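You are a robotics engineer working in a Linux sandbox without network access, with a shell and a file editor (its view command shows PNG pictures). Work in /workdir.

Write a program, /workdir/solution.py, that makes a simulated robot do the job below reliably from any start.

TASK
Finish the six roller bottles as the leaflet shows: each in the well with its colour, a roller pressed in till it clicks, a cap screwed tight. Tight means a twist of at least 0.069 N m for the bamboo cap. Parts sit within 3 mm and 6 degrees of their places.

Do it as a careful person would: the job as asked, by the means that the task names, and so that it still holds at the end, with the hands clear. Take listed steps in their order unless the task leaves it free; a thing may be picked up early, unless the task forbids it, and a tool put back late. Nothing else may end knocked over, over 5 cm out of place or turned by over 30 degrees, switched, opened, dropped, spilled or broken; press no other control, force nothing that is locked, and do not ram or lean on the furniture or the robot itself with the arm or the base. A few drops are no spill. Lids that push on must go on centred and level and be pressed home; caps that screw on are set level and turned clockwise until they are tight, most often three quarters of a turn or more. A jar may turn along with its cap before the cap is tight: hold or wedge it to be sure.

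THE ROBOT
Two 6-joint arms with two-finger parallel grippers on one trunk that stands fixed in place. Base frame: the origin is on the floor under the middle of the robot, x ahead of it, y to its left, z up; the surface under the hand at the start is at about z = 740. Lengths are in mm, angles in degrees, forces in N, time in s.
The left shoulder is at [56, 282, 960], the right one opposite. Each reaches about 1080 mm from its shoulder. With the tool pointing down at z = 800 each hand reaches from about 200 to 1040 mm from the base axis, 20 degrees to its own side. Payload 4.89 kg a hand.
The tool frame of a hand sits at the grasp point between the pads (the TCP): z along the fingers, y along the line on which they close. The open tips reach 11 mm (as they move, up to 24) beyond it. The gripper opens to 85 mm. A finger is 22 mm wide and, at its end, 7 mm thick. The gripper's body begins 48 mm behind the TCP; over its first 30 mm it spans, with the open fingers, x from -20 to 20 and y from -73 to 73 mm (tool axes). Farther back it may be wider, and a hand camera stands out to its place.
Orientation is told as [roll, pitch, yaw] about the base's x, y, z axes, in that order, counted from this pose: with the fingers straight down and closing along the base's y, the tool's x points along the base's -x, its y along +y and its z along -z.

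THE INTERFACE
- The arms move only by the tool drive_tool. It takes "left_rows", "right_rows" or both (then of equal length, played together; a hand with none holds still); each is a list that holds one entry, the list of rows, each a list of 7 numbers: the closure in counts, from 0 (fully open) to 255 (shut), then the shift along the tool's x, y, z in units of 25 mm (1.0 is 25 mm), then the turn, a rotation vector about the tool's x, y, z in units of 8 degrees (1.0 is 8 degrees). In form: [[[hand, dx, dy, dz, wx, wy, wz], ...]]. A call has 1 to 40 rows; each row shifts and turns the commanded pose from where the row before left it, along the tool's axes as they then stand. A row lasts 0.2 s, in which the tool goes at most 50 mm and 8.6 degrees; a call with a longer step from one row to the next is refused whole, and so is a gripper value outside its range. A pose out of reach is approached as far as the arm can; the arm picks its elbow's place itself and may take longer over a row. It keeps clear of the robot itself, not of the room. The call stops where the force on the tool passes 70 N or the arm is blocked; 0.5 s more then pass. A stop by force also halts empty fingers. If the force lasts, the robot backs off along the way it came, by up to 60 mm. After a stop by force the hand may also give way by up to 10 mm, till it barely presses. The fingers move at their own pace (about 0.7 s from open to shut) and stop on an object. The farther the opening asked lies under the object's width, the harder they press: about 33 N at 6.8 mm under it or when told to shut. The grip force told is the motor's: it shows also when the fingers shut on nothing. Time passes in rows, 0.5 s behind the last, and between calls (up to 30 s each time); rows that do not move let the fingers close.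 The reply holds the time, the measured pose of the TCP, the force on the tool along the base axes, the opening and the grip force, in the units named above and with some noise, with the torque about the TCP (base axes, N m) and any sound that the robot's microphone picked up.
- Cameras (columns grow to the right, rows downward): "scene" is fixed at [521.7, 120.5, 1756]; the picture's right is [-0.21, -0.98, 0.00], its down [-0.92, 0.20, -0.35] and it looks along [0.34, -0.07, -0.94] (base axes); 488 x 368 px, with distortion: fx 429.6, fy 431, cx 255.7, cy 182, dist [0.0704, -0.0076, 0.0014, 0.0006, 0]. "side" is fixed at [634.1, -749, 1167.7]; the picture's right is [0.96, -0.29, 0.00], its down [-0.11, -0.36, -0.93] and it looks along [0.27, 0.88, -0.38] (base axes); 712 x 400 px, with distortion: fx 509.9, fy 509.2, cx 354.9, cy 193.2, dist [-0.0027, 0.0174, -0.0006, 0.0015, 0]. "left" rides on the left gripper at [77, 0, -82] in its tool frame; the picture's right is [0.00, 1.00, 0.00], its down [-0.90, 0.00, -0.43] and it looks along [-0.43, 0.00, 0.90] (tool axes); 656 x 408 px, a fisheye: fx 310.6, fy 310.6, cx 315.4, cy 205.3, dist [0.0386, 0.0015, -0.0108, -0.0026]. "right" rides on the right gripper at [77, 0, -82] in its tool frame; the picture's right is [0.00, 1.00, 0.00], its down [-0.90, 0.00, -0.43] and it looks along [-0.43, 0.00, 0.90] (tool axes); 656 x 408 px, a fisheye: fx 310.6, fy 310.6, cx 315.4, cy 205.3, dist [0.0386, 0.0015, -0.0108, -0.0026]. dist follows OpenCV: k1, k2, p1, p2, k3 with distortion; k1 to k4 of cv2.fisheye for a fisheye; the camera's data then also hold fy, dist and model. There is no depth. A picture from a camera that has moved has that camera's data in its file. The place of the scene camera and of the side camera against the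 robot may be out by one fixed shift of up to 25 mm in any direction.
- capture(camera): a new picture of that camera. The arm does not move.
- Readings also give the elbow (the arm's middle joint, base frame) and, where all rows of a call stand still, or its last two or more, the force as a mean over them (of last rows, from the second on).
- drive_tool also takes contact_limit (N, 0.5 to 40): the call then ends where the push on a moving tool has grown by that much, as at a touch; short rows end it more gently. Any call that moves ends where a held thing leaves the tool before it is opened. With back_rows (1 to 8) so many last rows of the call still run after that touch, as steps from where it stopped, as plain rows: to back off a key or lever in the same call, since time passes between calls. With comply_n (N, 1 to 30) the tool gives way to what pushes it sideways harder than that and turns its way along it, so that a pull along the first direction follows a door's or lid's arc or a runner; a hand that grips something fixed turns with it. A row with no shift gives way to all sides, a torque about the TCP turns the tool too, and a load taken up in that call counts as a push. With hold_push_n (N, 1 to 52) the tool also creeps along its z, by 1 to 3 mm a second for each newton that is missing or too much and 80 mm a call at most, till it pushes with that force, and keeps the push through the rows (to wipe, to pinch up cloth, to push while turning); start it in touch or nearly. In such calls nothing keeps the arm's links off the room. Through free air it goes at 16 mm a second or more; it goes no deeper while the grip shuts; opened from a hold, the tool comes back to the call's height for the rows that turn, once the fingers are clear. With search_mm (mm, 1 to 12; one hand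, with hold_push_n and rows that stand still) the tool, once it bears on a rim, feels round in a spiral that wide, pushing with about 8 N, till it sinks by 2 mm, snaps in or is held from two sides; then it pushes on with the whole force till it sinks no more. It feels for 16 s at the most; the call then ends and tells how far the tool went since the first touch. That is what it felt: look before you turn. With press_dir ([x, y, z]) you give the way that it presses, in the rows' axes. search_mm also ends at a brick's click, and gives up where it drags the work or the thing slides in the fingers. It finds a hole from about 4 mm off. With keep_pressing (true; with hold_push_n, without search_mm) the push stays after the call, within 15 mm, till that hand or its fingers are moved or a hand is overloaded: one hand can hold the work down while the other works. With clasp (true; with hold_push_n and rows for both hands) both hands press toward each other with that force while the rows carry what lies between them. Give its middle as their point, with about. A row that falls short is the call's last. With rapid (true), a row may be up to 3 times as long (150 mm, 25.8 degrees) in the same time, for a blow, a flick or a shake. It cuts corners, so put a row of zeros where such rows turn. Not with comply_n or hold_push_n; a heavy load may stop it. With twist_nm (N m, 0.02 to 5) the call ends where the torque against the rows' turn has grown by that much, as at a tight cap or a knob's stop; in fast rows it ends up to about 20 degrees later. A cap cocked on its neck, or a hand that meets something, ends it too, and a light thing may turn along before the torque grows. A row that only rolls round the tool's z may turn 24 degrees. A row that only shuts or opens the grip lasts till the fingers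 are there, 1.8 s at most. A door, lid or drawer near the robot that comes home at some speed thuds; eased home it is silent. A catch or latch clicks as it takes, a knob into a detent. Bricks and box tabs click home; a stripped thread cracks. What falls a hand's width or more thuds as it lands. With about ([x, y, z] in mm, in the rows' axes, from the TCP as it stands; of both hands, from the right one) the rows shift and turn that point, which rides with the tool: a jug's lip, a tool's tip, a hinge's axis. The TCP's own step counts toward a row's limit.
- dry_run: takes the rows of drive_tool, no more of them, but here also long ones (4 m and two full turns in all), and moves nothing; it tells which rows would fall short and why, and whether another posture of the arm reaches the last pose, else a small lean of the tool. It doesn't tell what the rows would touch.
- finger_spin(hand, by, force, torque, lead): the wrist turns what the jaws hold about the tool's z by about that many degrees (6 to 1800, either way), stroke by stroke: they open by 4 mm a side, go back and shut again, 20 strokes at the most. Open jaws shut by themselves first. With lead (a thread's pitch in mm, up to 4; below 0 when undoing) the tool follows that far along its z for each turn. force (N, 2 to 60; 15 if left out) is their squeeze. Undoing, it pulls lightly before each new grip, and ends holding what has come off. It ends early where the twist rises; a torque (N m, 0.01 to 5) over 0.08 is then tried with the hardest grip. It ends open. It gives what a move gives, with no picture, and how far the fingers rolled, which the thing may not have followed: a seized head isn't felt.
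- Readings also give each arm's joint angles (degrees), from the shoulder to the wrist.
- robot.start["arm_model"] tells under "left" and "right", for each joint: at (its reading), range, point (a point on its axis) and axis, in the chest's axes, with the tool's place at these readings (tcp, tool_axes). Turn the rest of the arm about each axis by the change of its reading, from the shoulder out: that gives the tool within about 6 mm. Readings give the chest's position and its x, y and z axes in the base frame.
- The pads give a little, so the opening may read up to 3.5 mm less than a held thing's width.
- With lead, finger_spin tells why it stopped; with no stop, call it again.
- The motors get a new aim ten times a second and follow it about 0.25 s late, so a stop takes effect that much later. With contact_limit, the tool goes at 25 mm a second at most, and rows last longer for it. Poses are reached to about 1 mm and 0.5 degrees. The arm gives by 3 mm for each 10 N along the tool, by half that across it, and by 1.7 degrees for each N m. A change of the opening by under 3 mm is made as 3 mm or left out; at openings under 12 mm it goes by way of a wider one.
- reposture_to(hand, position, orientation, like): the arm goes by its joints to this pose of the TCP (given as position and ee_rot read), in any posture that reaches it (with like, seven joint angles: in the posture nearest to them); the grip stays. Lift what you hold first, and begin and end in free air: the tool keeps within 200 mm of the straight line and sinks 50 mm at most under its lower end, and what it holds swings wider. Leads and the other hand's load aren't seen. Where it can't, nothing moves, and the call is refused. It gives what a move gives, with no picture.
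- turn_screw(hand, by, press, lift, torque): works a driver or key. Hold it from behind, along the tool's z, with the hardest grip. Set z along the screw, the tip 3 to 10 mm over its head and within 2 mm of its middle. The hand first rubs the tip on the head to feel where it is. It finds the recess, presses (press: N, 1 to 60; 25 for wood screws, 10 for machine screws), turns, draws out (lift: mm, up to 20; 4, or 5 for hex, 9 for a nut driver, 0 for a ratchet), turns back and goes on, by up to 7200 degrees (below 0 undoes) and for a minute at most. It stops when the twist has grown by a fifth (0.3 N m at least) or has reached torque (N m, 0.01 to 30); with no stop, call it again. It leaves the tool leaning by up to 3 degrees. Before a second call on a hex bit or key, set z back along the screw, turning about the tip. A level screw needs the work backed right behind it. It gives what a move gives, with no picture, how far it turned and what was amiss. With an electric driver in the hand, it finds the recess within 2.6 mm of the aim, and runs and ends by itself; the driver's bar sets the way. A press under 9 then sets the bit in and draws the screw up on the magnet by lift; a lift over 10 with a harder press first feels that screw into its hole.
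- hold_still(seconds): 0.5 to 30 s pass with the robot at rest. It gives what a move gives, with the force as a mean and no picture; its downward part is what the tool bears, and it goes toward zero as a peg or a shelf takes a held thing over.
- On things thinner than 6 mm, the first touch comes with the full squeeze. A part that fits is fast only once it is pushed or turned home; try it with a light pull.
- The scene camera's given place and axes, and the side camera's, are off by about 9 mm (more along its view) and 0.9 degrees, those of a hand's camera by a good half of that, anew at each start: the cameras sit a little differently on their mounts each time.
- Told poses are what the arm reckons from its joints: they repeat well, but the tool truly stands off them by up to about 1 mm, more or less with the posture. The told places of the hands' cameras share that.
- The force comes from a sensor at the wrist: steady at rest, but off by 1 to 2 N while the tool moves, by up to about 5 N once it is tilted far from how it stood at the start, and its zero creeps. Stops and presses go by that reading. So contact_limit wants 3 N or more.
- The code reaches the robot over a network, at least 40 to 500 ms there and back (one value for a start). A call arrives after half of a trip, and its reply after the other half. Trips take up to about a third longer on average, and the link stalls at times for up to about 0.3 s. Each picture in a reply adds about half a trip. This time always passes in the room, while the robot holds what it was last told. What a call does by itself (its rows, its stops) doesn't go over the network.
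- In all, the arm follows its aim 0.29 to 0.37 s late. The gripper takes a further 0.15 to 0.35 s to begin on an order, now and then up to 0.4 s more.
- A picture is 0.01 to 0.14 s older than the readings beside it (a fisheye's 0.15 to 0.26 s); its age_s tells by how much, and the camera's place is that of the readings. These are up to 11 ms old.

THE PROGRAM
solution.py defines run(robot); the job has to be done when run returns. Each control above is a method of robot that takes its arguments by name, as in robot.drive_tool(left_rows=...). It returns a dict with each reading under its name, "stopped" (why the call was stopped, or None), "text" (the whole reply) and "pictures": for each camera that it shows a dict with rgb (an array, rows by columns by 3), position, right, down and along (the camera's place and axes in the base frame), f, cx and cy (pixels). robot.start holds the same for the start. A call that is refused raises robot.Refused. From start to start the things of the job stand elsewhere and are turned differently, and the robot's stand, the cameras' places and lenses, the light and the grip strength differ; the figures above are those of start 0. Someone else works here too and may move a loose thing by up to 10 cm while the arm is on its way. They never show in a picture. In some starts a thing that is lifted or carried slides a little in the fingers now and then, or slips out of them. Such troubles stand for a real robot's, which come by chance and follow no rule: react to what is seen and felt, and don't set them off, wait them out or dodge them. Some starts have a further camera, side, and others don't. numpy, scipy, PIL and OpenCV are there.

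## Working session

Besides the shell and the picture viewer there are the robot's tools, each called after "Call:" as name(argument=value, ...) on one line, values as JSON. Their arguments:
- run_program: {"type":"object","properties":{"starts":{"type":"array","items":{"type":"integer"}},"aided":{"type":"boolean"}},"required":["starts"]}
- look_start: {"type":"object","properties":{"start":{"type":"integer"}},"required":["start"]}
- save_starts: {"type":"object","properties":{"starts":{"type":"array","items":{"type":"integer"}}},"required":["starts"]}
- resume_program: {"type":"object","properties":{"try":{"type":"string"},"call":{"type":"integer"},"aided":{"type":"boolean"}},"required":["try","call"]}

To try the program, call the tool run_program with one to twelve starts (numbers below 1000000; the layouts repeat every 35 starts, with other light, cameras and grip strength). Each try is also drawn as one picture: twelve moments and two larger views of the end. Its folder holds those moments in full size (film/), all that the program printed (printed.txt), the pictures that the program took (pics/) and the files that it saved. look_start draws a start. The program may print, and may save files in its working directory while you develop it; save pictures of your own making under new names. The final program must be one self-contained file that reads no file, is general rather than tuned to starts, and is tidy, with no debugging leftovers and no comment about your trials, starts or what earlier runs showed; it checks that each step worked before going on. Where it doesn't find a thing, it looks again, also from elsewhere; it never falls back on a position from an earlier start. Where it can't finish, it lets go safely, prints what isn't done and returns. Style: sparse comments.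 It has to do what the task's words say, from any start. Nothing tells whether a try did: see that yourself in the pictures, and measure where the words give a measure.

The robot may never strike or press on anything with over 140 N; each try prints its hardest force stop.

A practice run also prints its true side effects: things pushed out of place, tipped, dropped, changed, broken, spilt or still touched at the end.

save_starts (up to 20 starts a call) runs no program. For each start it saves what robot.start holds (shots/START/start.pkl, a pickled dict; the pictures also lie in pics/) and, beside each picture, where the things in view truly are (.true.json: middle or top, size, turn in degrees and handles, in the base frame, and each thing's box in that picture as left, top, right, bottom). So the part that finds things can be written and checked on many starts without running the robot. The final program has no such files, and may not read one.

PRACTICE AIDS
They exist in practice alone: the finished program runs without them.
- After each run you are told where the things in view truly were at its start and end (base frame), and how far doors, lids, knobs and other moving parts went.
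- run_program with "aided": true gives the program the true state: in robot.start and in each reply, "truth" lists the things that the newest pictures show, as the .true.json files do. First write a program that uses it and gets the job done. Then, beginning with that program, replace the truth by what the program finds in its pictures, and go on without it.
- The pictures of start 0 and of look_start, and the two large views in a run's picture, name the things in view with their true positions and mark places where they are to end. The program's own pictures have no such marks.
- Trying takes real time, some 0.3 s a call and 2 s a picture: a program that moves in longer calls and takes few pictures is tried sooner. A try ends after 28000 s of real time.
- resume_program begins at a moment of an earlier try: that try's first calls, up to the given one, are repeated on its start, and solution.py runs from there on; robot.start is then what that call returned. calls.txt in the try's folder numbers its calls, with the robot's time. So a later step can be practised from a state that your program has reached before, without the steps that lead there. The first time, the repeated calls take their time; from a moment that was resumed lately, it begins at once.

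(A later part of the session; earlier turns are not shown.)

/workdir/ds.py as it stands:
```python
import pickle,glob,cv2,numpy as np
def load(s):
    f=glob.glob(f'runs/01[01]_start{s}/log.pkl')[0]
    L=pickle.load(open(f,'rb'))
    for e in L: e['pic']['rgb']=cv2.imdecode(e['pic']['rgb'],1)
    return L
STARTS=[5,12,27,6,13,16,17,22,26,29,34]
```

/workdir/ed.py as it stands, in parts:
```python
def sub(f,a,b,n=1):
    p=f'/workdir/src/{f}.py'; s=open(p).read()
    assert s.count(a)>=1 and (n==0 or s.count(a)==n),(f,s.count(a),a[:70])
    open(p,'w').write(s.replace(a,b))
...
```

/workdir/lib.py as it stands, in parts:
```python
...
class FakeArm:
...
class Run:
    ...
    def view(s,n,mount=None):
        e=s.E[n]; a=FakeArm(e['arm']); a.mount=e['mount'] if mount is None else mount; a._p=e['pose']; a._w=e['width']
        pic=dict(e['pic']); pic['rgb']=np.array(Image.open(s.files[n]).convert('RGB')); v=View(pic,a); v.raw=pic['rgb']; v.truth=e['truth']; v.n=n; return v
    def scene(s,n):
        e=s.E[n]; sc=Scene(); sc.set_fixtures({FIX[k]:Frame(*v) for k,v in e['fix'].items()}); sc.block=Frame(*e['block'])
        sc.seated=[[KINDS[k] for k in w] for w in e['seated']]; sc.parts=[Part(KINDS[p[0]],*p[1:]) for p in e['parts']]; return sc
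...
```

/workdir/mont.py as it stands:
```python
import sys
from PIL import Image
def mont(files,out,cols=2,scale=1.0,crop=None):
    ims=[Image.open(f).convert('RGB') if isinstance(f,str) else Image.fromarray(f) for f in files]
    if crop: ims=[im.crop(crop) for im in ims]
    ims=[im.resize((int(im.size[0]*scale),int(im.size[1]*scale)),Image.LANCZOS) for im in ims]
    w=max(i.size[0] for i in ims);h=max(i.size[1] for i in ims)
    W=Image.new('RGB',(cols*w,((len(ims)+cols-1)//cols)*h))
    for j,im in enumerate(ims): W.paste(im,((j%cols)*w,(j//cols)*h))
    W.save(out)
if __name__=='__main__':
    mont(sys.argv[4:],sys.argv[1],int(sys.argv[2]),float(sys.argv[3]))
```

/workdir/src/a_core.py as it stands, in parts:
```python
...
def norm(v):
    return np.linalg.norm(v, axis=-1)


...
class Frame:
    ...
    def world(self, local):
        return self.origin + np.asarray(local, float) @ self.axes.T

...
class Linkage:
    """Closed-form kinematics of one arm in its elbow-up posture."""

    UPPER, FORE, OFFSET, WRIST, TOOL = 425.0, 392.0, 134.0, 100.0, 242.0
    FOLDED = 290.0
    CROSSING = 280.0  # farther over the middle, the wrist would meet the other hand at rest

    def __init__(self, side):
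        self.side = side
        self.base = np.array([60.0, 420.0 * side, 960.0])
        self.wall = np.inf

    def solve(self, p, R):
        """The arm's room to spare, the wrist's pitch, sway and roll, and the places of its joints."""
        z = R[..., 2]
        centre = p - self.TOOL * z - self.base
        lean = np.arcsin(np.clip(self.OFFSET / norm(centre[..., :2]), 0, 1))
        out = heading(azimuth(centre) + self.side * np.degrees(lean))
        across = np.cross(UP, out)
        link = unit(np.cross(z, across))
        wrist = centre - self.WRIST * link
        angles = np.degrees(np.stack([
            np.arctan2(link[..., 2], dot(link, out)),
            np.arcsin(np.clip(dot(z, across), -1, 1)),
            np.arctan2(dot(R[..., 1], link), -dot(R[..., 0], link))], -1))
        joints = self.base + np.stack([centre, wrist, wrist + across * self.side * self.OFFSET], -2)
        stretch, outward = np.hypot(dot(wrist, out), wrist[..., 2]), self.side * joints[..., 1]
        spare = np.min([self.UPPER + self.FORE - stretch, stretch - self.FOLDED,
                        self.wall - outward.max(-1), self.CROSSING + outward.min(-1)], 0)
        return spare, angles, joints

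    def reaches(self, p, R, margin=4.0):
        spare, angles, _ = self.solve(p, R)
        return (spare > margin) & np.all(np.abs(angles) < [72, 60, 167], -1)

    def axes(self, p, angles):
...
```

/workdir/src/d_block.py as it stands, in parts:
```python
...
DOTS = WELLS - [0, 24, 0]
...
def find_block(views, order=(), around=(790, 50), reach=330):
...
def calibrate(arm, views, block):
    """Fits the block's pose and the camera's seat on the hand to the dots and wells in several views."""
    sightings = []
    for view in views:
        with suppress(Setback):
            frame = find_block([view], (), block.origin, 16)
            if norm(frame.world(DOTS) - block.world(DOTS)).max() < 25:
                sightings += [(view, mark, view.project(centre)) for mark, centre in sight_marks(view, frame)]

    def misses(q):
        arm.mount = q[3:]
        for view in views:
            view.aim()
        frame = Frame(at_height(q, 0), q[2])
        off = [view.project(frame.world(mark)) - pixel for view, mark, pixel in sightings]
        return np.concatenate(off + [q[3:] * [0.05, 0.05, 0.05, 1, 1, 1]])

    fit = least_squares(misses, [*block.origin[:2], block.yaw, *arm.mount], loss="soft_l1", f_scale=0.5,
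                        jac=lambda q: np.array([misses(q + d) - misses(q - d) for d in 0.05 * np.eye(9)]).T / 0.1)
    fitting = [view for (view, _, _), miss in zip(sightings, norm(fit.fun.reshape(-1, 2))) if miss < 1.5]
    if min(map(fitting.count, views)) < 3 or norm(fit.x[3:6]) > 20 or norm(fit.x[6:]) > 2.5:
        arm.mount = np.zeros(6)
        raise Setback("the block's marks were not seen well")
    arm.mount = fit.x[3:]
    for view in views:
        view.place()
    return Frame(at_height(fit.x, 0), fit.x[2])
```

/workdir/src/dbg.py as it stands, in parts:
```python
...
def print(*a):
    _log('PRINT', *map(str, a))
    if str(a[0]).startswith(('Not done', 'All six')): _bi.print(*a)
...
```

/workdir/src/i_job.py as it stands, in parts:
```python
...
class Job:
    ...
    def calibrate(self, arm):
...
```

```bash
cd /workdir; cat src/i_job.py
```

```text
# ---------------------------------------------------------------- the job

TIGHT = 0.1  # N m: the 0.069 asked for, plus room for the noise of the sensor
WALL = 910  # farther to the left of the right tray, the arm's joints would meet the wall


class Job:
    def __init__(self, robot):
        readings = dict(robot.start)
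        self.left, self.right = self.arms = [Arm(robot, name, readings) for name in ("left", "right")]
        self.arm = self.right
        self.scene = Scene()
        self.home = None
        self.order = list(BOTTLES)
        self.done = set()
        self.failures = []

    # ---- moving

    def travel(self, p, R, **pace):
        self.arm.go(*route(self.scene.relief(), self.arm, p, R), **pace)

    def above(self, p, R, least=0):
        """The place over p at which the hand and its load clear everything."""
        room = gaps(self.scene.relief(), self.arm, p[None], R[None], self.arm.points())[0, 3]
        p = p + UP * np.clip(22 - room, least, 130)
        for _ in range(10):
            if self.arm.links.solve(p, R)[0] < 4:
                p = p - 3 * unit((p - self.arm.links.base) * [1, 1, 0])
        return p

    def rise(self, least=0):
        p, R = self.arm.aim
        self.arm.go((self.above(p, R, least), R), step=20)

    def park(self):
        self.arm.opening = OPEN
        self.travel(*self.arm.rest, step=70)

    def use(self, arm):
        if arm is not self.arm:
            self.park()
            self.arm = arm

    def nearer(self, point):
        return min(self.arms, key=lambda arm: norm(point - arm.links.base) - 100 * (arm is self.arm))

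    # ---- looking

    def look(self, target, direction=UP, distance=300, roll=None, past=None):
        if self.arm.held is None:
            self.arm.opening = OPEN
        pose = viewpoint(self.scene.relief(past), self.arm, np.asarray(target, float), direction, distance, roll)
        self.travel(*pose, step=70)
        return self.arm.picture()

    def overview(self):
        """Finds the trays, the leaflet and the block from high up."""
        self.use(self.left)
        views = []
        for y, yaw in ((330, 0), (120, -15), (-80, -25)):
            self.travel(np.array([730, y, 1080]) + RNG.uniform(-25, 25, 3), tool_axes(0, -5, yaw), step=70)
            views.append(self.arm.picture())
        self.scene.set_fixtures({LEFT_TRAY: LEFT_TRAY.find(views[:2]), LEAFLET: LEAFLET.find(views),
                                 RIGHT_TRAY: RIGHT_TRAY.find(views[1:])})
        self.left.links.wall = self.scene.fixtures[RIGHT_TRAY].origin[1] + WALL
        self.scene.block = find_block(views)

    def calibrate(self, arm):
        self.use(arm)
        middle = at_height(self.scene.block.origin, BLOCK_TOP)
        back = unit((arm.links.base - middle) * [1, 1, 0])
        aside = np.cross(UP, back)
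        views = [self.look(middle, UP + lean, distance, roll) for lean, distance, roll in (
            (0.5 * aside, 250, -100), (0.8 * back, 250, 0), (-0.5 * aside, 250, 70), (0 * UP, 320, 150))]
        self.scene.block = find_block(views, (), middle, 130)
        self.scene.block = calibrate(arm, views, self.scene.block)
        self.order = dot_colours(views, self.scene.block)

    def locate_block(self):
        """Measures where the block stands now, looking from the side of its dots."""
        scene = self.scene
        for distance in (240, 380, 240, 240):
            known = scene.block
            view = self.look(at_height(known.origin, BLOCK_TOP), UP - 0.5 * known.axes[:, 1], distance)
            block = track_block(view, known, self.order)
            if block is None:
                with suppress(Setback):
                    block = track_block(view, find_block([view], self.order, known.origin, 150), self.order)
            scene.block = block or known
            if block and distance < 300 and norm(block.origin - known.origin) < 50:
                return view
        raise Setback("the block was not found")

    def survey(self, arm):
        """Lists the loose parts on that arm's side of the table."""
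        self.use(arm)
        tray_kind = LEFT_TRAY if arm is self.left else RIGHT_TRAY
        middle = at_height(self.scene.fixtures[tray_kind].origin, TABLE)
        offsets = np.array([(-190, -200), (-20, -170), (130, -90), (150, 110), (0, 0), (-30, 150), (-170, 20)])
        views = [self.look(middle + at_height(offset * [1, arm.side] + RNG.uniform(-20, 20, 2), 0), UP - [0.12, 0, 0], 280)
                 for offset in offsets]
        self.scene.set_fixtures({kind: kind.find(views, self.scene.fixtures[kind]) for kind in (tray_kind, LEAFLET)})
        self.scene.refresh(views, middle - [30, 50 * arm.side, 0], (330, 360))

    def inspect(self, part):
        """Measures a part from close by, and follows it if it has been moved; None if it is gone."""
        kind, spot, views = part.kind, part.centre, []
        part.score *= 0.7
        distance = 240 if kind in BOTTLES else 175
        self.use(self.nearer(spot))
        for attempt in range(4):
            back = unit((self.arm.links.base - spot) * [1, 1, 0])
            lean = unit(part.axis * [1, 1, 0] + 0.05 * back)
            lean = np.cross(UP, lean) if kind is not CAP else lean
            lean = lean * np.sign(lean @ back + 1e-6) * (-1) ** attempt * (0.4 if kind is ROLLER else 0.75)
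            views = views[:1] + [self.look(spot, UP + slant, distance, past=part) for slant in (lean, -0.2 * lean)]
            self.scene.forget(part)
            self.scene.refresh(views, spot, 125)
            found = [other for other in self.scene.loose(kind) if norm(other.centre - spot) < 130]
            if not found:
                break
            part = min(found, key=lambda other: norm(other.centre - spot))
            if norm(part.centre - spot) > 25 or min(part.match([view], 1.5) for view in views) < 0.3 * part.score:
                spot, views = part.centre, []
            elif part.lead > 0.08 * part.score or attempt > 1:
                return part
        return None

    # ---- taking and leaving parts

    def find(self, kind):
        """A freshly measured loose part of this kind; the clear, near and untried ones come first."""
        def rank(part):
            return part.centre[0] + 400 * len(self.failed_at(part)) - 4000 * min(part.score, 0.3)

        first = self.left if kind in BOTTLES else self.right
        for arm in (None, first, self.arms[first is self.left]):
            if arm:
                self.survey(arm)
            for _ in range(8):
                if self.scene.loose(kind) and (part := self.inspect(min(self.scene.loose(kind), key=rank))):
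                    return part
        raise Setback(f"no {kind.name} was found")

    def failed_at(self, part):
        return [R for centre, R in self.failures if norm(centre - part.centre) < 8]

    def best_grasp(self, part, *ignored):
        relief, grasps = self.scene.relief(part, *ignored), []
        for _, arm, by_ends in product(range(3), sorted(self.arms, key=lambda arm: arm is not self.arm), (False, True)):
            if not (by_ends and abs(part.axis[2]) > 0.5):
                grasps.append(plan_grasp(relief, arm, part, by_ends, self.failed_at(part)))
                if grasps[-1].merit > 5.5:
                    break
        return max(grasps, key=lambda grasp: grasp.merit)

    def obstacle(self, part, grasp):
        """A neighbour that has to go before the part can be taken well, if there is one."""
        for other in self.scene.parts:
            if (grasp.merit < 3 and 0 < norm(other.centre - part.centre) < 75
                    and self.best_grasp(part, other).merit > grasp.merit + 1.5 and self.best_grasp(other).merit > 3):
                return other
        return None

    def fetch(self, kind):
        """Ends with a part of this kind in the hand, held so that it can be mounted."""
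        if self.arm.held is not None:
            self.set_down()
        wanted = self.find(kind)
        for _ in range(5):
            part, grasp = wanted, self.best_grasp(wanted)
            if other := self.obstacle(wanted, grasp):
                part = self.inspect(other) or wanted
                grasp = self.best_grasp(part)
            self.pick(part, grasp)
            if grasp.direct and part is wanted:
                return
            moved = self.set_down()
            wanted = self.inspect(moved if part is wanted else wanted) or self.find(kind)
        raise Setback(f"the {kind.name} could not be taken the right way round")

    def pick(self, part, grasp):
        self.failures.append((part.centre, grasp.R))
        if grasp.merit < -3:
            raise Setback(f"there is no room to take the {part.kind.name}")
        self.use(grasp.arm)
        arm, p, R = grasp.arm, grasp.p, grasp.R
        arm.opening = grasp.opening
        self.travel(self.above(p, R, 30), R)
        room = gaps(self.scene.relief(), arm, p[None], R[None], arm.points())[0, 2]
        arm.go((p + UP * np.clip(6 - room, 12, 60), R), step=25, settle=1)
        short = arm.lower(p - UP * np.clip(2 - grasp.bite, 0, 1.5))
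        if short > max(grasp.bite, 2.5):
            raise Setback(f"the fingers met something beside the {part.kind.name}")
        p, R = arm.pose()
        axis = part.axis @ R
        by_ends = abs(axis[1]) > 0.7
        arm.grip(0)
        self.scene.forget(part)
        arm.held = Part(part.kind, (part.centre - p) @ R * [1, 0, 1], axis * ([0, 1, 0] if by_ends else [1, 0, 1]))
        arm.last_seen = part
        arm.check_grip()
        self.rise(30)
        arm.check_grip()
        self.failures.pop()

    def set_down(self):
        """Lays the held part on free table, or stands it there if it is held from above."""
        arm, held, relief = self.arm, self.arm.held, self.scene.relief()
        rise = 0 if abs(held.axis[2]) < 0.87 else -90 * np.sign(held.axis[2])
        place = spare_spot(relief, arm) + UP * (held.kind.half if rise else held.kind.radius)
        p, R = plan_release(relief, arm, held, place, rise)
        self.travel(self.above(p, R), R)
        arm.check_grip()
        arm.go((p + 9 * UP, R), step=25, settle=1)
        arm.lower(p - UP)
        p, R = arm.pose()
        part = Part(held.kind, p + R @ held.centre, R @ held.axis, 0.2)
        arm.release()
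        self.scene.parts.append(part)
        self.rise(20)
        return part

    # ---- the steps of the leaflet

    def mount(self, well, kind):
        """Sets a bottle into its well, or a roller or a cap loosely onto its bottle."""
        self.fetch(kind)
        arm, scene = self.arm, self.scene
        entry, rest = kind.entry
        arm.sounds = ""
        for attempt in range(2):
            p, R = plan_release(scene.relief(well), arm, arm.held, scene.seat(well, kind).centre, 90)
            self.travel(self.above(p, R, entry + 25), R)
            view = arm.picture()
            arm.check_grip()
            block = track_block(view, scene.block, self.order)
            if block is None:
                self.locate_block()
            else:
                scene.block = block
            yaw = azimuth(R[:, 1]) - 90
            p, R = plan_release(scene.relief(well), arm, arm.held, scene.seat(well, kind).centre, 90, [yaw])
            if angle(R @ arm.held.axis, UP) > 3:
                raise Setback(f"the {kind.name} has turned in the fingers")
            if block is None:
                self.travel(self.above(p, R, entry + 25), R)
            arm.go((p + UP * (entry + 6), R), step=25)
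            arm.lower(p + UP * (rest - 3))
            if arm.pose()[0][2] - p[2] > rest + 3.5:
                arm.push(8, search_mm=4)
            arm.check_grip()
            if arm.pose()[0][2] - p[2] < rest + 3.5:
                arm.last_seen = scene.seat(well, kind)
                arm.release()
                scene.add_seated(well, kind)
                self.rise(20)
                return
            self.rise(entry)
        raise Setback(f"the {kind.name} did not go in")

    def missing(self, well):
        """Gives up the topmost part of a well for lost, unless it is the block that has moved."""
        scene = self.scene
        part = scene.seat(well, scene.seated[well][-1])
        self.free_hand()
        self.locate_block()
        if norm(scene.seat(well, part.kind).centre - part.centre) > 5:
            raise Setback("the block has moved")
        scene.seated[well].pop()
        self.arm.lost = part
        raise Setback(f"the {part.kind.name} is not in its place")

    def take_out(self, well, height, axis):
        """Lifts the topmost part of a well off again because it sits badly."""
        kind = self.scene.seated[well].pop()
        part = Part(kind, self.scene.seat(well, kind).centre + height * UP, axis)
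        self.scene.parts.append(part)
        self.pick(part, self.best_grasp(part))
        raise Setback(f"the {kind.name} sat badly")

    def seat_bottle(self, well):
        kind, scene = self.order[well], self.scene
        if not scene.seated[well]:
            self.mount(well, kind)
        for _ in range(2):
            view = self.look(scene.seat(well, kind).centre, UP - 0.6 * scene.block.axes[:, 1], 230)
            scene.block = track_block(view, scene.block, self.order) or scene.block
            bottle = scene.seat(well, kind)
            if bottle.fill(view) > 0.5:
                if Part(kind, bottle.centre, -UP).match([view], 1.5) > bottle.match([view], 1.5) + 0.05:
                    self.take_out(well, 0, -UP)
                return
            self.locate_block()
        self.missing(well)

    def over_well(self, well, opening, roll):
        """Brings the hand over a well, pointing down; gives the place for the finger tips at the table."""
        arm = self.arm
        arm.opening = opening
        p = at_height(self.scene.block.world(WELLS[well]), TABLE + tip(opening))
        R = arm.links.axes(p, [0, 0, roll])
        self.travel(p + UP * 118, R)
        return p, R

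    def feel(self, well, height):
        """Sets the shut fingers on what stands in a well; tells how far its top is over that height."""
        p, R = self.over_well(well, 0, self.arm.links.solve(*self.arm.aim)[1][2])
        self.arm.grip(0)
        self.arm.go((p + UP * (height + 12), R), step=25, settle=1)
        return self.arm.lower(p + UP * (height - 6)) - 6

    def press_roller(self, well):
        if ROLLER in self.scene.seated[well]:
            self.locate_block()
        else:
            self.mount(well, ROLLER)
        excess = self.feel(well, 85)
        if excess < -4.5:
            self.missing(well)
        for force in (28, 50):
            if excess < 4.5 and "snap" not in self.arm.sounds:
                self.arm.push(force)
        self.rise(20)
        if "snap" not in self.arm.sounds and excess > 3:
            self.take_out(well, excess, UP)

    @contextmanager
    def holding(self, well):
        """Keeps a bottle from turning with the left hand, which reaches in under the right one."""
        hand, block = self.left, self.scene.block
        ahead = block.axes[:, 1] * np.sign(block.axes[0, 1])
        R = tool_axes(0, -51, azimuth(ahead))
        p = at_height(block.world(WELLS[well]), TABLE + 42) - 15 * R[:, 2]
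        before = p - 40 * ahead + 18 * UP
        hand.opening = 28
        try:
            hand.go((before, R))
            if hand.lower(p) > 4 or abs(hand.grip(0) - 19.5) > 2.5:
                raise Setback("the left hand missed the bottle")
            yield
        finally:
            hand.grip(28)
            hand.follow([(hand.aim[0] + before - p, hand.aim[1])], step=15)
            hand.follow([hand.rest])

    def screw_cap(self, well):
        if CAP not in self.scene.seated[well]:
            self.mount(well, CAP)
        self.use(self.right)
        self.locate_block()
        arm = self.arm
        p, R = self.over_well(well, 31, -160)
        if arm.lower(p + UP * 74) > 3:
            raise Setback("the fingers met the cap")

        def take_cap():
            if abs(arm.grip(0) - 20) > 2.5:
                self.missing(well)

        def turn_back(height):
            arm.grip(28)
            arm.go((p + UP * height, R), swing=24)

        # A light push keeps the bottle still while the cap runs down its thread.
        for rows, height in (13, 72), (13, 72), (6, 73):
            take_cap()
            arm.drive([arm.row()] * 3 + [arm.row(spin=24 * UP)] * rows, hold_push_n=10)
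            arm.unload()
            turn_back(height)
        with self.holding(well):
            twists = []
            while len(twists) < 9 and (len(twists) < 2 or min(twists[-2:]) < TIGHT):
                arm.grip(0)
                twists.append(arm.twist())
                turn_back(73)
        self.rise(25)
        if min(twists[-2:]) < TIGHT:
            raise Setback("the cap is not tight yet")
        if abs(self.feel(well, 90.5)) > 2.5:
            raise Setback("the cap is not fully down")
        self.rise(20)

    # ---- the block

    def take_block(self, frames, stations):
        scene = self.scene
        reliefs = [scene.relief(scene.block)] + [scene.relief(scene.block, *range(6))] * len(frames)
        merit, arm, poses = max((plan_block_grasp(reliefs, arm, frames, stations) for arm in self.arms),
                                key=lambda plan: plan[0] + 0.3 * (plan[1] is self.arm))
        if merit < -4:
            raise Setback("there is no room to take the block")
        self.use(arm)
        p, R = poses[0]
        arm.opening = 72
        self.travel(self.above(p, R), R)
        arm.go((p + 28 * UP, R), step=25, settle=1)
        if arm.lower(p) > 4 or abs(arm.grip(0) - 2 * BLOCK_HALF[1]) > 4:
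            raise Setback("the fingers missed the block")
        return poses

    def bring_block(self):
        self.locate_block()
        scene = self.scene
        self.home = self.home or scene.block
        relief = scene.relief(scene.block)
        goal = work_place(relief, scene.block)
        (p0, R0), (p, R) = self.take_block([scene.block, goal], np.arange(-40, 41, 10))
        arm = self.arm
        arm.load = (scene.block.world(slab(0, 0, TABLE - 5, *BLOCK_HALF, 12)) - p0) @ R0
        try:
            self.rise()
            self.travel(self.above(p, R), R, step=35, swing=12)
            arm.lower(p - UP)
            if arm.width() > 50:
                scene.block = goal
        finally:
            arm.load = None
        arm.grip(76)
        self.rise()
        if scene.block is not goal:
            raise Setback("the block slipped out")

    def return_block(self):
        self.locate_block()
        scene = self.scene
        for _ in range(3):
            if norm(scene.block.origin - self.home.origin) < 25 and abs(wrap(scene.block.yaw - self.home.yaw)) < 12:
                return
            frames = plan_slide(scene.relief(scene.block, *range(6)), scene.block, self.home)
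            poses = self.take_block(frames, [-112, -104, -96, -88, 88, 96, 104, 112])
            self.arm.follow(poses[1:], step=15, swing=6)
            self.arm.grip(72)
            scene.block = frames[-1]
            self.rise()
            self.locate_block()
        raise Setback("the block is not back in its place")

    # ---- the whole

    def free_hand(self):
        arm = self.arm
        if arm.held is None and arm.opening == 0:
            arm.release()
        self.rise(10)
        if arm.held is not None:
            self.set_down()

    def recover(self):
        """Frees the hand after a setback and looks for what may have been dropped."""
        arm = self.arm
        self.free_hand()
        if arm.lost is not None:
            lost, arm.lost = arm.lost, None
            for spot in (at_height(arm.aim[0], TABLE), at_height(lost.centre, TABLE)):
                views = [self.look(spot, UP + [lean, 0, 0], 270) for lean in (-0.35, 0.2)]
                self.scene.refresh(views, spot, 170)

    def insist(self, what, step, *args, tries=6):
        for _ in range(tries):
            try:
                step(*args)
                return True
            except Setback as trouble:
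                print(f"{what}: {trouble}")
            for _ in range(3):
                with suppress(Setback):
                    self.recover()
                    break
        return False

    def work(self):
        """Does the job and gives a list of what is not done."""
        for step, *args in ((self.overview,), (self.calibrate, self.left), (self.survey, self.left),
                            (self.calibrate, self.right), (self.survey, self.right), (self.bring_block,)):
            if not self.insist("getting ready", step, *args, tries=4):
                return ["all six bottles"]
        undone, wells = [], list(range(6))
        for name, step in ("seating", self.seat_bottle), ("roller", self.press_roller), ("cap", self.screw_cap):
            for well in list(wells):
                what = f"{self.order[well].name}, {name}"
                if not self.insist(what, step, well, tries=8):
                    undone.append(what)
                    wells.remove(well)
        if not self.insist("putting the block back", self.return_block, tries=3):
            undone.append("putting the block back")
        return undone


def run(robot):
    job = Job(robot)
    undone = job.work()
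    job.insist("clearing the hand", job.park, tries=3)
    print("Not done: " + "; ".join(undone) if undone else "All six bottles are finished.")
```

```bash
cd /workdir; cat ed.py lib.py pr.sh lg.sh; cat t20.py; ls runs | tail -30; df -h /workdir | tail -1
```

```text
def sub(f,a,b,n=1):
    p=f'/workdir/src/{f}.py'; s=open(p).read()
    assert s.count(a)>=1 and (n==0 or s.count(a)==n),(f,s.count(a),a[:70])
    open(p,'w').write(s.replace(a,b))
def between(f,a,b,new):
    p=f'/workdir/src/{f}.py'; s=open(p).read(); assert s.count(a)==1,(f,s.count(a),a)
    i=s.index(a); j=s.index(b,i+len(a)) if b else len(s)
    open(p,'w').write(s[:i]+new+s[j:])
import glob,time,pickle,sys
for f in sorted(glob.glob('/workdir/src/[a-k]_*.py')): exec(compile(open(f).read(),f,'exec'))
from ds import *
from mont import mont
class FakeArm:
    def __init__(s,name): s.name=name; s.mount=np.zeros(6)
    def pose(s): return s._p
    def width(s): return s._w
def mkviews(s,mounts=None):
    L=load(s); A={h:FakeArm(h) for h in ('left','right')}; V=[]
    if mounts:
        for h in A: A[h].mount=mounts[h]
    for e in L:
        a=A[e['arm']]; a._p=e['pose']; a._w=e['width']; v=View(e['pic'],a); v.raw=e['pic']['rgb']; v.truth=e['truth']; V.append(v)
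    return V,A
def rectify(v,frame,xs,ys,z,img=None):
    P=frame.world(grid(xs,ys,[z])).reshape(len(xs),len(ys),3)
    return sample(v.raw if img is None else img,v.project(P))
def draw(v,part,size=72,scale=2,txt=None):
    k=part.kind; tw=unit(v.eye-part.centre); sd=unit(np.cross(part.axis,tw)); B=np.stack([np.cross(sd,part.axis),sd,part.axis])
    pts=outline_table(k.profile)[int(round(angle(part.axis,tw)/4))][0]@B+part.centre
    c=v.project(part.centre); im=cv2.resize(cv2.getRectSubPix(v.raw,(size,size),tuple(map(float,c))),None,fx=scale,fy=scale,interpolation=cv2.INTER_CUBIC)
    f=lambda P:tuple(((v.project(P)-c)*scale+(size*scale-1)/2).round().astype(int).tolist())
    for p in pts: cv2.circle(im,f(p),1,(255,0,0),-1)
    cv2.circle(im,f(part.centre+part.axis*k.half),2,(0,200,0),-1)
    if txt: cv2.putText(im,txt,(1,11),0,.38,(0,0,255))
    return im
np.set_printoptions(suppress=True,linewidth=200)
from PIL import Image
KINDS={k.name:k for k in BOTTLES+[ROLLER,CAP]}; FIX={k.name:k for k in (LEFT_TRAY,RIGHT_TRAY,LEAFLET)}
class Run:
    def __init__(s,name):
        s.name=name; s.E=[]; f=open(f'/workdir/runs/{name}/views.pkl','rb')
        while True:
            try: s.E.append(pickle.load(f))
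            except EOFError: break
        s.files=sorted([x for x in glob.glob(f'/workdir/runs/{name}/pics/*.png') if '/000_' not in x],key=lambda x:int(x.split('/')[-1].split('_')[0]))[-len(s.E):]
    def view(s,n,mount=None):
        e=s.E[n]; a=FakeArm(e['arm']); a.mount=e['mount'] if mount is None else mount; a._p=e['pose']; a._w=e['width']
        pic=dict(e['pic']); pic['rgb']=np.array(Image.open(s.files[n]).convert('RGB')); v=View(pic,a); v.raw=pic['rgb']; v.truth=e['truth']; v.n=n; return v
    def scene(s,n):
        e=s.E[n]; sc=Scene(); sc.set_fixtures({FIX[k]:Frame(*v) for k,v in e['fix'].items()}); sc.block=Frame(*e['block'])
        sc.seated=[[KINDS[k] for k in w] for w in e['seated']]; sc.parts=[Part(KINDS[p[0]],*p[1:]) for p in e['parts']]; return sc
class PArm:
    def __init__(s,side,w=85.5): s.side=side; s.name='left' if side>0 else 'right'; s.links=Linkage(side); s.w=w; s.held=s.load=None; s.opening=w
    def width(s): return s.w
    points=Arm.points; path=Arm.path
def eul(R): return np.round(Rotation.from_matrix(R@TOOL_DOWN).as_euler('xyz',degrees=True)).astype(int).tolist()
def topview(sc,frames=(),marks=()):
    im=cv2.cvtColor(((sc.relief()[...,0]-735)*4).clip(0,255).astype(np.uint8),cv2.COLOR_GRAY2RGB)
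    for f in frames:
        P=f.world(np.array([(1,1,0),(-1,1,0),(-1,-1,0),(1,-1,0)])*[124,29,0])[:,:2]-MAP_CORNER
        cv2.polylines(im,[P[:,::-1].round().astype(np.int32)],True,(255,0,0),1)
    for m in marks: cv2.circle(im,tuple((np.array(m[:2])-MAP_CORNER)[::-1].round().astype(int).tolist()),4,(0,255,0),-1)
    return np.ascontiguousarray(im[100:800,250:1400][::-1,::-1])
#!/bin/sh
for d in runs/$1_start*; do echo "== ${d##*_start}: $(grep -E 'PRINT|Traceback|HEARD [^s]' $d/log.txt | grep -v 'All six' | sed -E 's/ +/ /g; s/ PRINT//; s/ bottle,//; s/the //g; s/stopped in row [0-9]+ \([a-z]+ hand\): //; s/; commanded pose.*//' | cut -c1-75 | head -${2:-14} | tr '\n' ';')"; done
#!/bin/sh
# lg.sh run from to [pattern]
awk -v a=$2 -v b=$3 '$1+0>=a && $1+0<=b && $1 ~ /^[0-9]+$/' runs/$1/log.txt | grep -E "${4:-.}" | sed 's/  */ /g; s/ s1.00 l1.00//; s/, /,/g; s/-0\.0\([],]\)/0\1/g; s/\.0\([],]\)/\1/g; s/TRUE [a-z ]*err/err/' | cut -c1-160
from lib import *
import re
def inspections(name,upto=10**9):
    for l in open(f'runs/{name}/log.txt'):
        m=re.match(r'\s*(\d+)\s+=inspect <(.*?) (\[.*?\]) ax(\[.*?\]) s(\S+) l(\S+)> v(\d+) (?:TRUE (.*) err(\[.*\]) tilt(\d+))?',l)
        if m and int(m[1])<upto:
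            yield Part(KINDS[m[2]],eval(m[3]),eval(m[4]),float(m[5]),float(m[6])),int(m[7]),(m[9] and np.array(eval(m[3]))-eval(m[9])),m[10] and int(m[10])
if __name__=='__main__':
  ins=np.arange(-1,2.01,0.25)
  for name,upto in (('012_start0',1500),('012_start6',225),('012_start12',140)):
    r=Run(name); acc={}
    for p,n,true,tilt in inspections(name,upto):
        if true is None: continue
        k=p.kind; pose=k.at_rest(np.hstack([true,p.axis])[None],np.array(LEVELS))
        if abs(pose[0,2]-true[2])>1: continue
        for v in (r.view(n-1),r.view(n)):
            o=k.outline(v,pose)[0]; px=v.project(pose[:,None,:3]+o[:,0]); inw=unit(v.project(pose[:,None,:3]+o[:,0]-o[:,1])-px)
            sh=grid(np.arange(-3,3.1,.25),np.arange(-3,3.1,.25))[:,None]; row=[]
            for d in ins:
                s=sample(k.slopes(v,0.6),px+sh+d*inw)
                row.append([(dot(s[...,:2],inw).clip(0)**2).mean(1).max(),(dot(s[...,2:],inw)**2).mean(1).max()])
            acc.setdefault(k.name.split()[-1],[]).append(row)
    for kk,a in acc.items(): print(name,kk,len(a),(np.mean(a,0).T*100).round().astype(int).tolist())
011_start6
012_start0
012_start12
012_start27
012_start6
013_start0
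014_start0
015_start0
016_start0
017_start0
017_start12
017_start13
017_start16
017_start22
017_start27
017_start5
017_start6
018_start16
019_start1
019_start10
019_start11
019_start14
019_start15
019_start17
019_start2
019_start3
019_start4
019_start7
019_start8
019_start9
/dev/vda        252G  3.5G   78G   5% /
```

```bash
cd /workdir; ./pr.sh 019 12
```

```text
== 1:  198 purple roller: roller is not in fingers; 309 yellow roller: there is no free way; 558 green cap: there is no free way; 595 green cap: cap did not go in;
== 10:  235 blue roller: there is no free way; 249 blue roller: fingers met something beside roller; 409 pink roller: fingers met something beside roller; 420 pink roller: fingers met something beside roller; 429 pink roller: fingers met something beside roller; 622 blue cap: cap is not tight yet;
== 11:  700 orange cap: cap is not tight yet;
== 14:  59 getting ready: right arm was stopped: held thing left tool; 274 green roller: roller is not in fingers; 338 yellow roller: roller is not in fingers; 358 yellow roller: fingers met something beside roller; 428 orange roller: roller did not go in; 469 pink roller: fingers met something beside roller; 480 pink roller: fingers met something beside roller;
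== 15:  58 getting ready: fingers missed block;
== 17:  204 orange seating: no orange bottle was found;
== 2:  15 getting ready: block was not found; 24 getting ready: block was not found; 33 getting ready: block was not found; 42 getting ready: block was not found; 44 Not done: all six bottles;
== 3:  292 yellow roller: fingers met something beside roller; 370 pink roller: fingers met something beside roller; 393 pink roller: fingers met something beside roller; 403 pink roller: fingers met something beside roller; 413 pink roller: fingers met something beside roller; 422 pink roller: fingers met something beside roller; 435 pink roller: fingers met something beside roller;
== 4:  200 purple roller: fingers met something beside roller; 281 green roller: there is no free way; 511 purple cap: cap is not tight yet; 700 green cap: cap is not tight yet;
== 7:  351 orange roller: roller did not go in;
== 8:  88 purple seating: purple bottle is not in fingers; 251 orange seating: orange bottle could not be taken right way round; 329 orange seating: orange bottle could not be taken right way round; 408 orange seating: orange bottle could not be taken right way round; 487 orange seating: orange bottle could not be taken right way round; 564 orange seating: orange bottle could not be taken right way round; 643 orange seating: orange bottle could not be taken right way round; 720 orange seating: orange bottle could not be taken right way round; 796 orange seating: orange bottle could not be taken right way round;1036 pink roller: roller could not be taken right way round;1111 pink roller: roller could not be taken right way round;1187 pink roller: roller could not be taken right way round;
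== 9:  584 yellow cap: right arm fell short; 595 yellow cap: right arm fell short; 606 yellow cap: right arm fell short; 617 yellow cap: right arm fell short; 628 yellow cap: right arm fell short; 639 yellow cap: right arm fell short; 650 yellow cap: right arm fell short; 661 yellow cap: right arm fell short; 672 orange cap: right arm fell short; 683 orange cap: right arm fell short; 694 orange cap: right arm fell short; 705 orange cap: right arm fell short;
```

```bash
cd /workdir; ls -la src; cat > e2.py <<'EOF'
from ed import *
# 1 calibration with a large mount error
sub('i_job',"self.scene.block = find_block(views, (), middle, 130)","self.scene.block = find_block(views[-1:], (), middle, 130)")
sub('d_block',"frame = find_block([view], (), block.origin, 16)","frame = find_block([view], (), block.origin, 40)")
sub('d_block',"block.world(DOTS)).max() < 25:","block.world(DOTS)).max() < 36:")
# 2 failures
sub('i_job',"""        self.failures.pop()
""","""        self.failures = [failure for failure in self.failures if norm(failure[0] - part.centre) >= 8]
""")
# 5 folded
sub('a_core',"""        spare = np.min([self.UPPER + self.FORE - stretch, stretch - self.FOLDED,
                        self.wall - outward.max(-1), self.CROSSING + outward.min(-1)], 0)
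""","""        spare = np.min([self.UPPER + self.FORE - stretch, self.wall - outward.max(-1), self.CROSSING + outward.min(-1)], 0)
""")
sub('a_core',"""        spare, angles, _ = self.solve(p, R)
        return (spare > margin) & np.all(np.abs(angles) < [72, 60, 167], -1)
""","""        spare, angles, joints = self.solve(p, R)
        unfolded = norm(joints[..., 2, :] - self.base) > self.FOLDED
        return (spare > margin) & unfolded & np.all(np.abs(angles) < [72, 60, 167], -1)
""")
sub('a_core',"FOLDED = 290.0","FOLDED = 300.0")
EOF
python e2.py
cat > t40.py <<'EOF'
from lib import *
for s in (2,1,3,4,7,8,9,10,11,14,15,17):
    r=Run(f'019_start{s}')
    groups=[(3,7)] if s==2 else [(3,7),(14,18)]
    if s==2: groups=[(3,7),(7,11),(11,15)]
    for a,b in groups:
        arm=FakeArm(r.E[a]['arm']); V=[]
        for n in range(a,b):
            v=r.view(n,np.zeros(6)); v.arm=arm; V.append(v)
        mid=r.E[a]['block'][0]
        try:
            t=time.time(); blk=find_block(V[-1:],(),mid,130); blk=calibrate(arm,V,blk)
            T=[t for t in V[-1].truth if t['name']=='bottle block'][0]
            print(s,arm.name,np.round(blk.origin-T['centre'],1)[:2],np.round(arm.mount,1),np.round(r.E[min(b+1,len(r.E)-1)]['mount'],1))
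        except Setback as e: print(s,arm.name,e)
EOF
time python t40.py
```

```text
total 124
drwxr-xr-x  2 agent agent  4096 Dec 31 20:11 .
drwxr-xr-x 10 agent agent  4096 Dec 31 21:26 ..
-rw-r--r--  1 agent agent  4947 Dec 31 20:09 a_core.py
-rw-r--r--  1 agent agent  5940 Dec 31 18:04 b_arm.py
-rw-r--r--  1 agent agent  4637 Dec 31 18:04 c_view.py
-rw-r--r--  1 agent agent  2473 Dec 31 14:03 collect.py
-rw-r--r--  1 agent agent  4858 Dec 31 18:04 d_block.py
-rw-r--r--  1 agent agent  6218 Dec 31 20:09 dbg.py
-rw-r--r--  1 agent agent  3751 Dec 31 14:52 e_fixed.py
-rw-r--r--  1 agent agent 11675 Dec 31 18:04 f_parts.py
-rw-r--r--  1 agent agent  5217 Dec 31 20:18 g_scene.py
-rw-r--r--  1 agent agent 11657 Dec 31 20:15 h_plan.py
-rw-r--r--  1 agent agent 21518 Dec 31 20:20 i_job.py
-rw-r--r--  1 agent agent  3291 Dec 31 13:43 x0.py
-rw-r--r--  1 agent agent   925 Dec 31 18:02 x1.py
-rw-r--r--  1 agent agent   981 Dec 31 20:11 x2.py
2 left [-0.8 -0.2] [-4.  -2.8 -4.6 -0.8 -0.1  0.1] [0. 0. 0. 0. 0. 0.]
2 left [-0.9 -0.1] [-3.2 -2.3 -4.4 -1.  -0.2 -0.1] [0. 0. 0. 0. 0. 0.]
2 left [-0.8 -0.1] [-4.4 -1.  -4.6 -0.7 -0.5  0.1] [0. 0. 0. 0. 0. 0.]
1 left [-1.7  1. ] [-2.2 -3.7 -3.   0.1  0.3 -0.2] [-2.2 -3.7 -3.   0.1  0.3 -0.2]
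1 right [-0.2  1.2] [-8.1  5.5  1.8  0.2 -0.5  0.8] [-8.   5.5  1.9  0.1 -0.5  0.8]
3 left [-1.2  1.4] [ 3.9 -1.3  1.2 -0.2  0.1 -0.8] [ 3.7 -1.4  1.1 -0.2  0.1 -0.8]
3 right [-0.9  1. ] [ 1.1 -7.7  9.9  0.   0.5 -0.7] [ 1.1 -7.7  9.9 -0.   0.5 -0.6]
4 left [-0.  -1.4] [-1.6  4.6  1.7 -0.5  0.2  0. ] [-1.7  4.7  1.7 -0.5  0.1  0. ]
4 right [-0.  -1.8] [ 1.2  0.2 -3.2 -0.5 -0.6 -0.1] [ 1.2  0.2 -3.2 -0.5 -0.6 -0.1]
7 left [0.4 0.9] [-2.5 -2.4  4.5 -0.7 -0.3  0.1] [-2.5 -2.4  4.4 -0.7 -0.3  0.1]
7 right [-0.3  1.9] [-7.9 -5.7  2.5 -0.1  0.3  0.1] [-7.9 -5.7  2.5 -0.1  0.3  0.1]
8 left [-1.4  0.1] [-0.8 -1.8 -0.6 -0.5  0.1 -0.4] [-0.9 -1.8 -0.7 -0.5  0.1 -0.4]
8 right [-0.9  0.6] [-1.5  2.7 -6.9  0.2 -0.5 -0.1] [-1.5  2.7 -6.9  0.2 -0.5 -0.1]
9 left [-0.4 -1.5] [-0.7 -0.1  0.8 -0.   0.3 -0.2] [-0.7 -0.1  0.8 -0.   0.3 -0.2]
9 right [-0.2 -1.2] [-0.5 -2.7  3.1  0.2  0.3 -0.1] [-0.5 -2.7  3.1  0.2  0.3 -0.1]
10 left [-0.2  0.6] [ 2.   1.6  7.8 -0.2 -0.2 -0.1] [ 2.1  1.6  7.8 -0.2 -0.2 -0.1]
10 right [-0.1  1.2] [-1.3 -0.5 -8.1 -0.3  0.2 -0.5] [-1.3 -0.5 -8.1 -0.3  0.2 -0.5]
11 left [-0.7 -0.7] [ 6.6 -1.7 -7.1 -0.2 -0.2  0.2] [ 6.6 -1.7 -7.1 -0.2 -0.2  0.2]
11 right [-0.6 -0.5] [ 0.6  5.5  0.2  0.2 -0.1 -0.1] [ 0.6  5.5  0.2  0.2 -0.1 -0.1]
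14 left [0.2 1.1] [ 1.   0.2  0.2 -0.2  0.3 -0.2] [ 1.   0.2  0.2 -0.2  0.3 -0.2]
14 right [-0.4  0.2] [ 6.4 -1.9  0.1  0.1  0.6  0. ] [ 6.4 -1.9  0.1  0.1  0.6  0. ]
15 left [-0.   0.5] [-5.5 -0.9  8.8 -0.4  0.5 -0.2] [-5.5 -0.8  8.8 -0.4  0.5 -0.2]
15 right [-0.3  0.8] [-4.9 -0.2  2.5 -0.4  0.3  0.2] [-5.  -0.1  2.5 -0.3  0.3  0.1]
17 left [-0.8  0.1] [ 0.5 -1.3  1.7  0.   0.4  0.1] [ 0.5 -1.2  1.7  0.   0.4  0.1]
17 right [-1.3 -0.2] [-3.  -2.1 -1.8  0.3  0.2  0.1] [-2.9 -2.1 -1.7  0.3  0.2  0.1]
real	0m36.975s
user	0m36.462s
sys	0m0.917s
```

```bash
cd /workdir; grep -n "FOLDED" src/*.py; ./lg.sh 019_start3 360 450 'pick|inspect|lower|PRINT' | head -50; echo; ./lg.sh 019_start10 400 440 'pick|=inspect|lower|PRINT'
```

```text
src/a_core.py:109:    FOLDED = 300.0
src/a_core.py:137:        unfolded = norm(joints[..., 2, :] - self.base) > self.FOLDED
 361 inspect <roller [747.5,-177.5,755] ax[-0.61,0.79,-0.07] s0.56 l0.20>
 366 =inspect <roller [747.7,-176.9,755] ax[-0.62,0.78,-0.07] s0.55 l0.19> v78 err[-0.3,-0.9,0] tilt94
 366 pick <roller [747.7,-176.9,755] ax[-0.62,0.78,-0.07] s0.55 l0.19> G(m4.7 right [742.9,-163.9,779.3] R[-34,41,107] o20 b3.1 d1)
 370 =lower [742.9,-163.9,779.3] 9.89
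 370 !! pick the fingers met something beside the roller
 370 PRINT pink bottle,roller: the fingers met something beside the roller
 371 inspect <roller [847.6,-2.7,747] ax[-0.99,-0.1,-0.07] s0.17 l0.00>
 379 =inspect None v82 None
 379 inspect <roller [1148.9,324.2,747] ax[-0.1,-0.99,-0.07] s0.23 l0.01>
 384 =inspect None v84 None
 384 inspect <roller [747.7,-176.9,755] ax[-0.62,0.78,-0.07] s0.55 l0.19>
 389 =inspect <roller [747.8,-177.2,755] ax[-0.61,0.79,-0.07] s0.51 l0.16> v86 err[-0.2,-1.2,0] tilt94
 389 pick <roller [747.8,-177.2,755] ax[-0.61,0.79,-0.07] s0.51 l0.16> G(m4.6 right [743.4,-162,777.9] R[36,-45,-78] o18 b3.9 d1)
 393 =lower [743.4,-162,777.9] 9.94
 393 !! pick the fingers met something beside the roller
 393 PRINT pink bottle,roller: the fingers met something beside the roller
 394 inspect <roller [747.8,-177.2,755] ax[-0.61,0.79,-0.07] s0.51 l0.16>
 398 =inspect <roller [747,-176.6,755] ax[-0.58,0.81,-0.07] s0.57 l0.19> v88 err[0,-0.6,0] tilt94
 398 pick <roller [747,-176.6,755] ax[-0.58,0.81,-0.07] s0.57 l0.19> G(m4.5 left [748.3,-171.3,781] R[26,-12,-58] o22 b3.4 d0)
 403 =lower [748.3,-171.3,781] 9.90
 403 !! pick the fingers met something beside the roller
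 403 PRINT pink bottle,roller: the fingers met something beside the roller
 404 inspect <roller [747,-176.6,755] ax[-0.58,0.81,-0.07] s0.57 l0.19>
 409 =inspect <roller [747.8,-177,755] ax[-0.59,0.81,-0.07] s0.56 l0.19> v90 err[-0.2,-1,0] tilt94
 409 pick <roller [747.8,-177,755] ax[-0.59,0.81,-0.07] s0.56 l0.19> G(m4.3 right [753.9,-181.5,780.5] R[18,30,-44] o26 b2.0 d0)
 413 =lower [753.9,-181.5,780.5] 5.72
 413 !! pick the fingers met something beside the roller
 413 PRINT pink bottle,roller: the fingers met something beside the roller
 414 inspect <roller [747.8,-177,755] ax[-0.59,0.81,-0.07] s0.56 l0.19>
 418 =inspect <roller [747.5,-176.6,755] ax[-0.58,0.81,-0.07] s0.56 l0.20> v92 err[-0.5,-0.6,0] tilt94
 418 pick <roller [747.5,-176.6,755] ax[-0.58,0.81,-0.07] s0.56 l0.20> G(m3.9 right [748.1,-175.1,781] R[-26,16,120] o21 b2.8 d0)
 422 =lower [748.1,-175.1,781] 9.75
 422 !! pick the fingers met something beside the roller
 422 PRINT pink bottle,roller: the fingers met something beside the roller
 423 inspect <roller [792.8,-278.7,747] ax[0.84,-0.53,-0.07] s0.09 l0.00>
 431 =inspect <roller [748.5,-175.8,755] ax[-0.59,0.81,-0.07] s0.50 l0.14> v96 err[0.5,0.2,0] tilt94
 431 pick <roller [748.5,-175.8,755] ax[-0.59,0.81,-0.07] s0.50 l0.14> G(m4.7 right [735.2,-167.3,778.1] R[-36,-44,-29] o18 b4.0 d1)
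 435 =lower [735.2,-167.3,778.1] 9.91
 435 !! pick the fingers met something beside the roller
 435 PRINT pink bottle,roller: the fingers met something beside the roller
 436 inspect <roller [748.5,-175.8,755] ax[-0.59,0.81,-0.07] s0.50 l0.14>
 440 =inspect <roller [747.5,-176.1,755] ax[-0.59,0.81,-0.07] s0.55 l0.18> v98 err[-0.5,-0.1,0] tilt94
 440 pick <roller [747.5,-176.1,755] ax[-0.59,0.81,-0.07] s0.55 l0.18> G(m3.5 right [748.1,-175.9,779.4] R[0,24,20] o33 b1.6 d0)
 443 =lower [748.1,-175.9,779] -0.33
 445 =pick <roller [-8.9,0,22] ax[0,1,0]> 22.10
 448 =lower [581.1,-280,768.2] 1.16
 450 inspect <roller [590.2,-280.2,747.4] ax[0,1,0] s0.20 l1.00>

 405 =inspect <roller [802.2,-88.2,755] ax[0.47,-0.88,-0.07] s0.53 l0.18> v83 err[0.2,0.8,0] tilt94
 405 pick <roller [802.2,-88.2,755] ax[0.47,-0.88,-0.07] s0.53 l0.18> G(m4.6 right [813.2,-99.4,777.6] R[39,48,-33] o20 b3.2 d1)
 409 =lower [813.2,-99.4,777.6] 10.47
 409 !! pick the fingers met something beside the roller
 409 PRINT pink bottle,roller: the fingers met something beside the roller
 414 =inspect <roller [802.6,-87.8,755] ax[0.47,-0.88,-0.07] s0.53 l0.17> v85 err[-0.4,0.2,0] tilt94
 414 pick <roller [802.6,-87.8,755] ax[0.47,-0.88,-0.07] s0.53 l0.17> G(m4.8 left [805.9,-88.7,779.2] R[-19,4,115] o22 b3.1 d0)
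 420 =lower [805.9,-88.7,779.2] 9.49
 420 !! pick the fingers met something beside the roller
 420 PRINT pink bottle,roller: the fingers met something beside the roller
 425 =inspect <roller [803,-87.5,755] ax[0.48,-0.88,-0.07] s0.53 l0.16> v87 err[0,0.5,0] tilt94
 425 pick <roller [803,-87.5,755] ax[0.48,-0.88,-0.07] s0.53 l0.16> G(m4.4 left [805.5,-81.3,782.4] R[27,-23,-75] o26 b3.2 d0)
 429 =lower [805.5,-81.3,782.4] 9.94
 429 !! pick the fingers met something beside the roller
 429 PRINT pink bottle,roller: the fingers met something beside the roller
 434 =inspect <roller [802.4,-88.3,755] ax[0.46,-0.89,-0.07] s0.54 l0.20> v89 err[-0.6,-0.3,0] tilt94
 434 pick <roller [802.4,-88.3,755] ax[0.46,-0.89,-0.07] s0.54 l0.20> G(m4.5 right [801.3,-88.6,779.3] R[0,20,15] o37 b1.7 d0)
 438 =lower [801.3,-88.6,779] 0.20
 440 =pick <roller [-9.3,0,22.4] ax[0,-1,0]> 22.10
```

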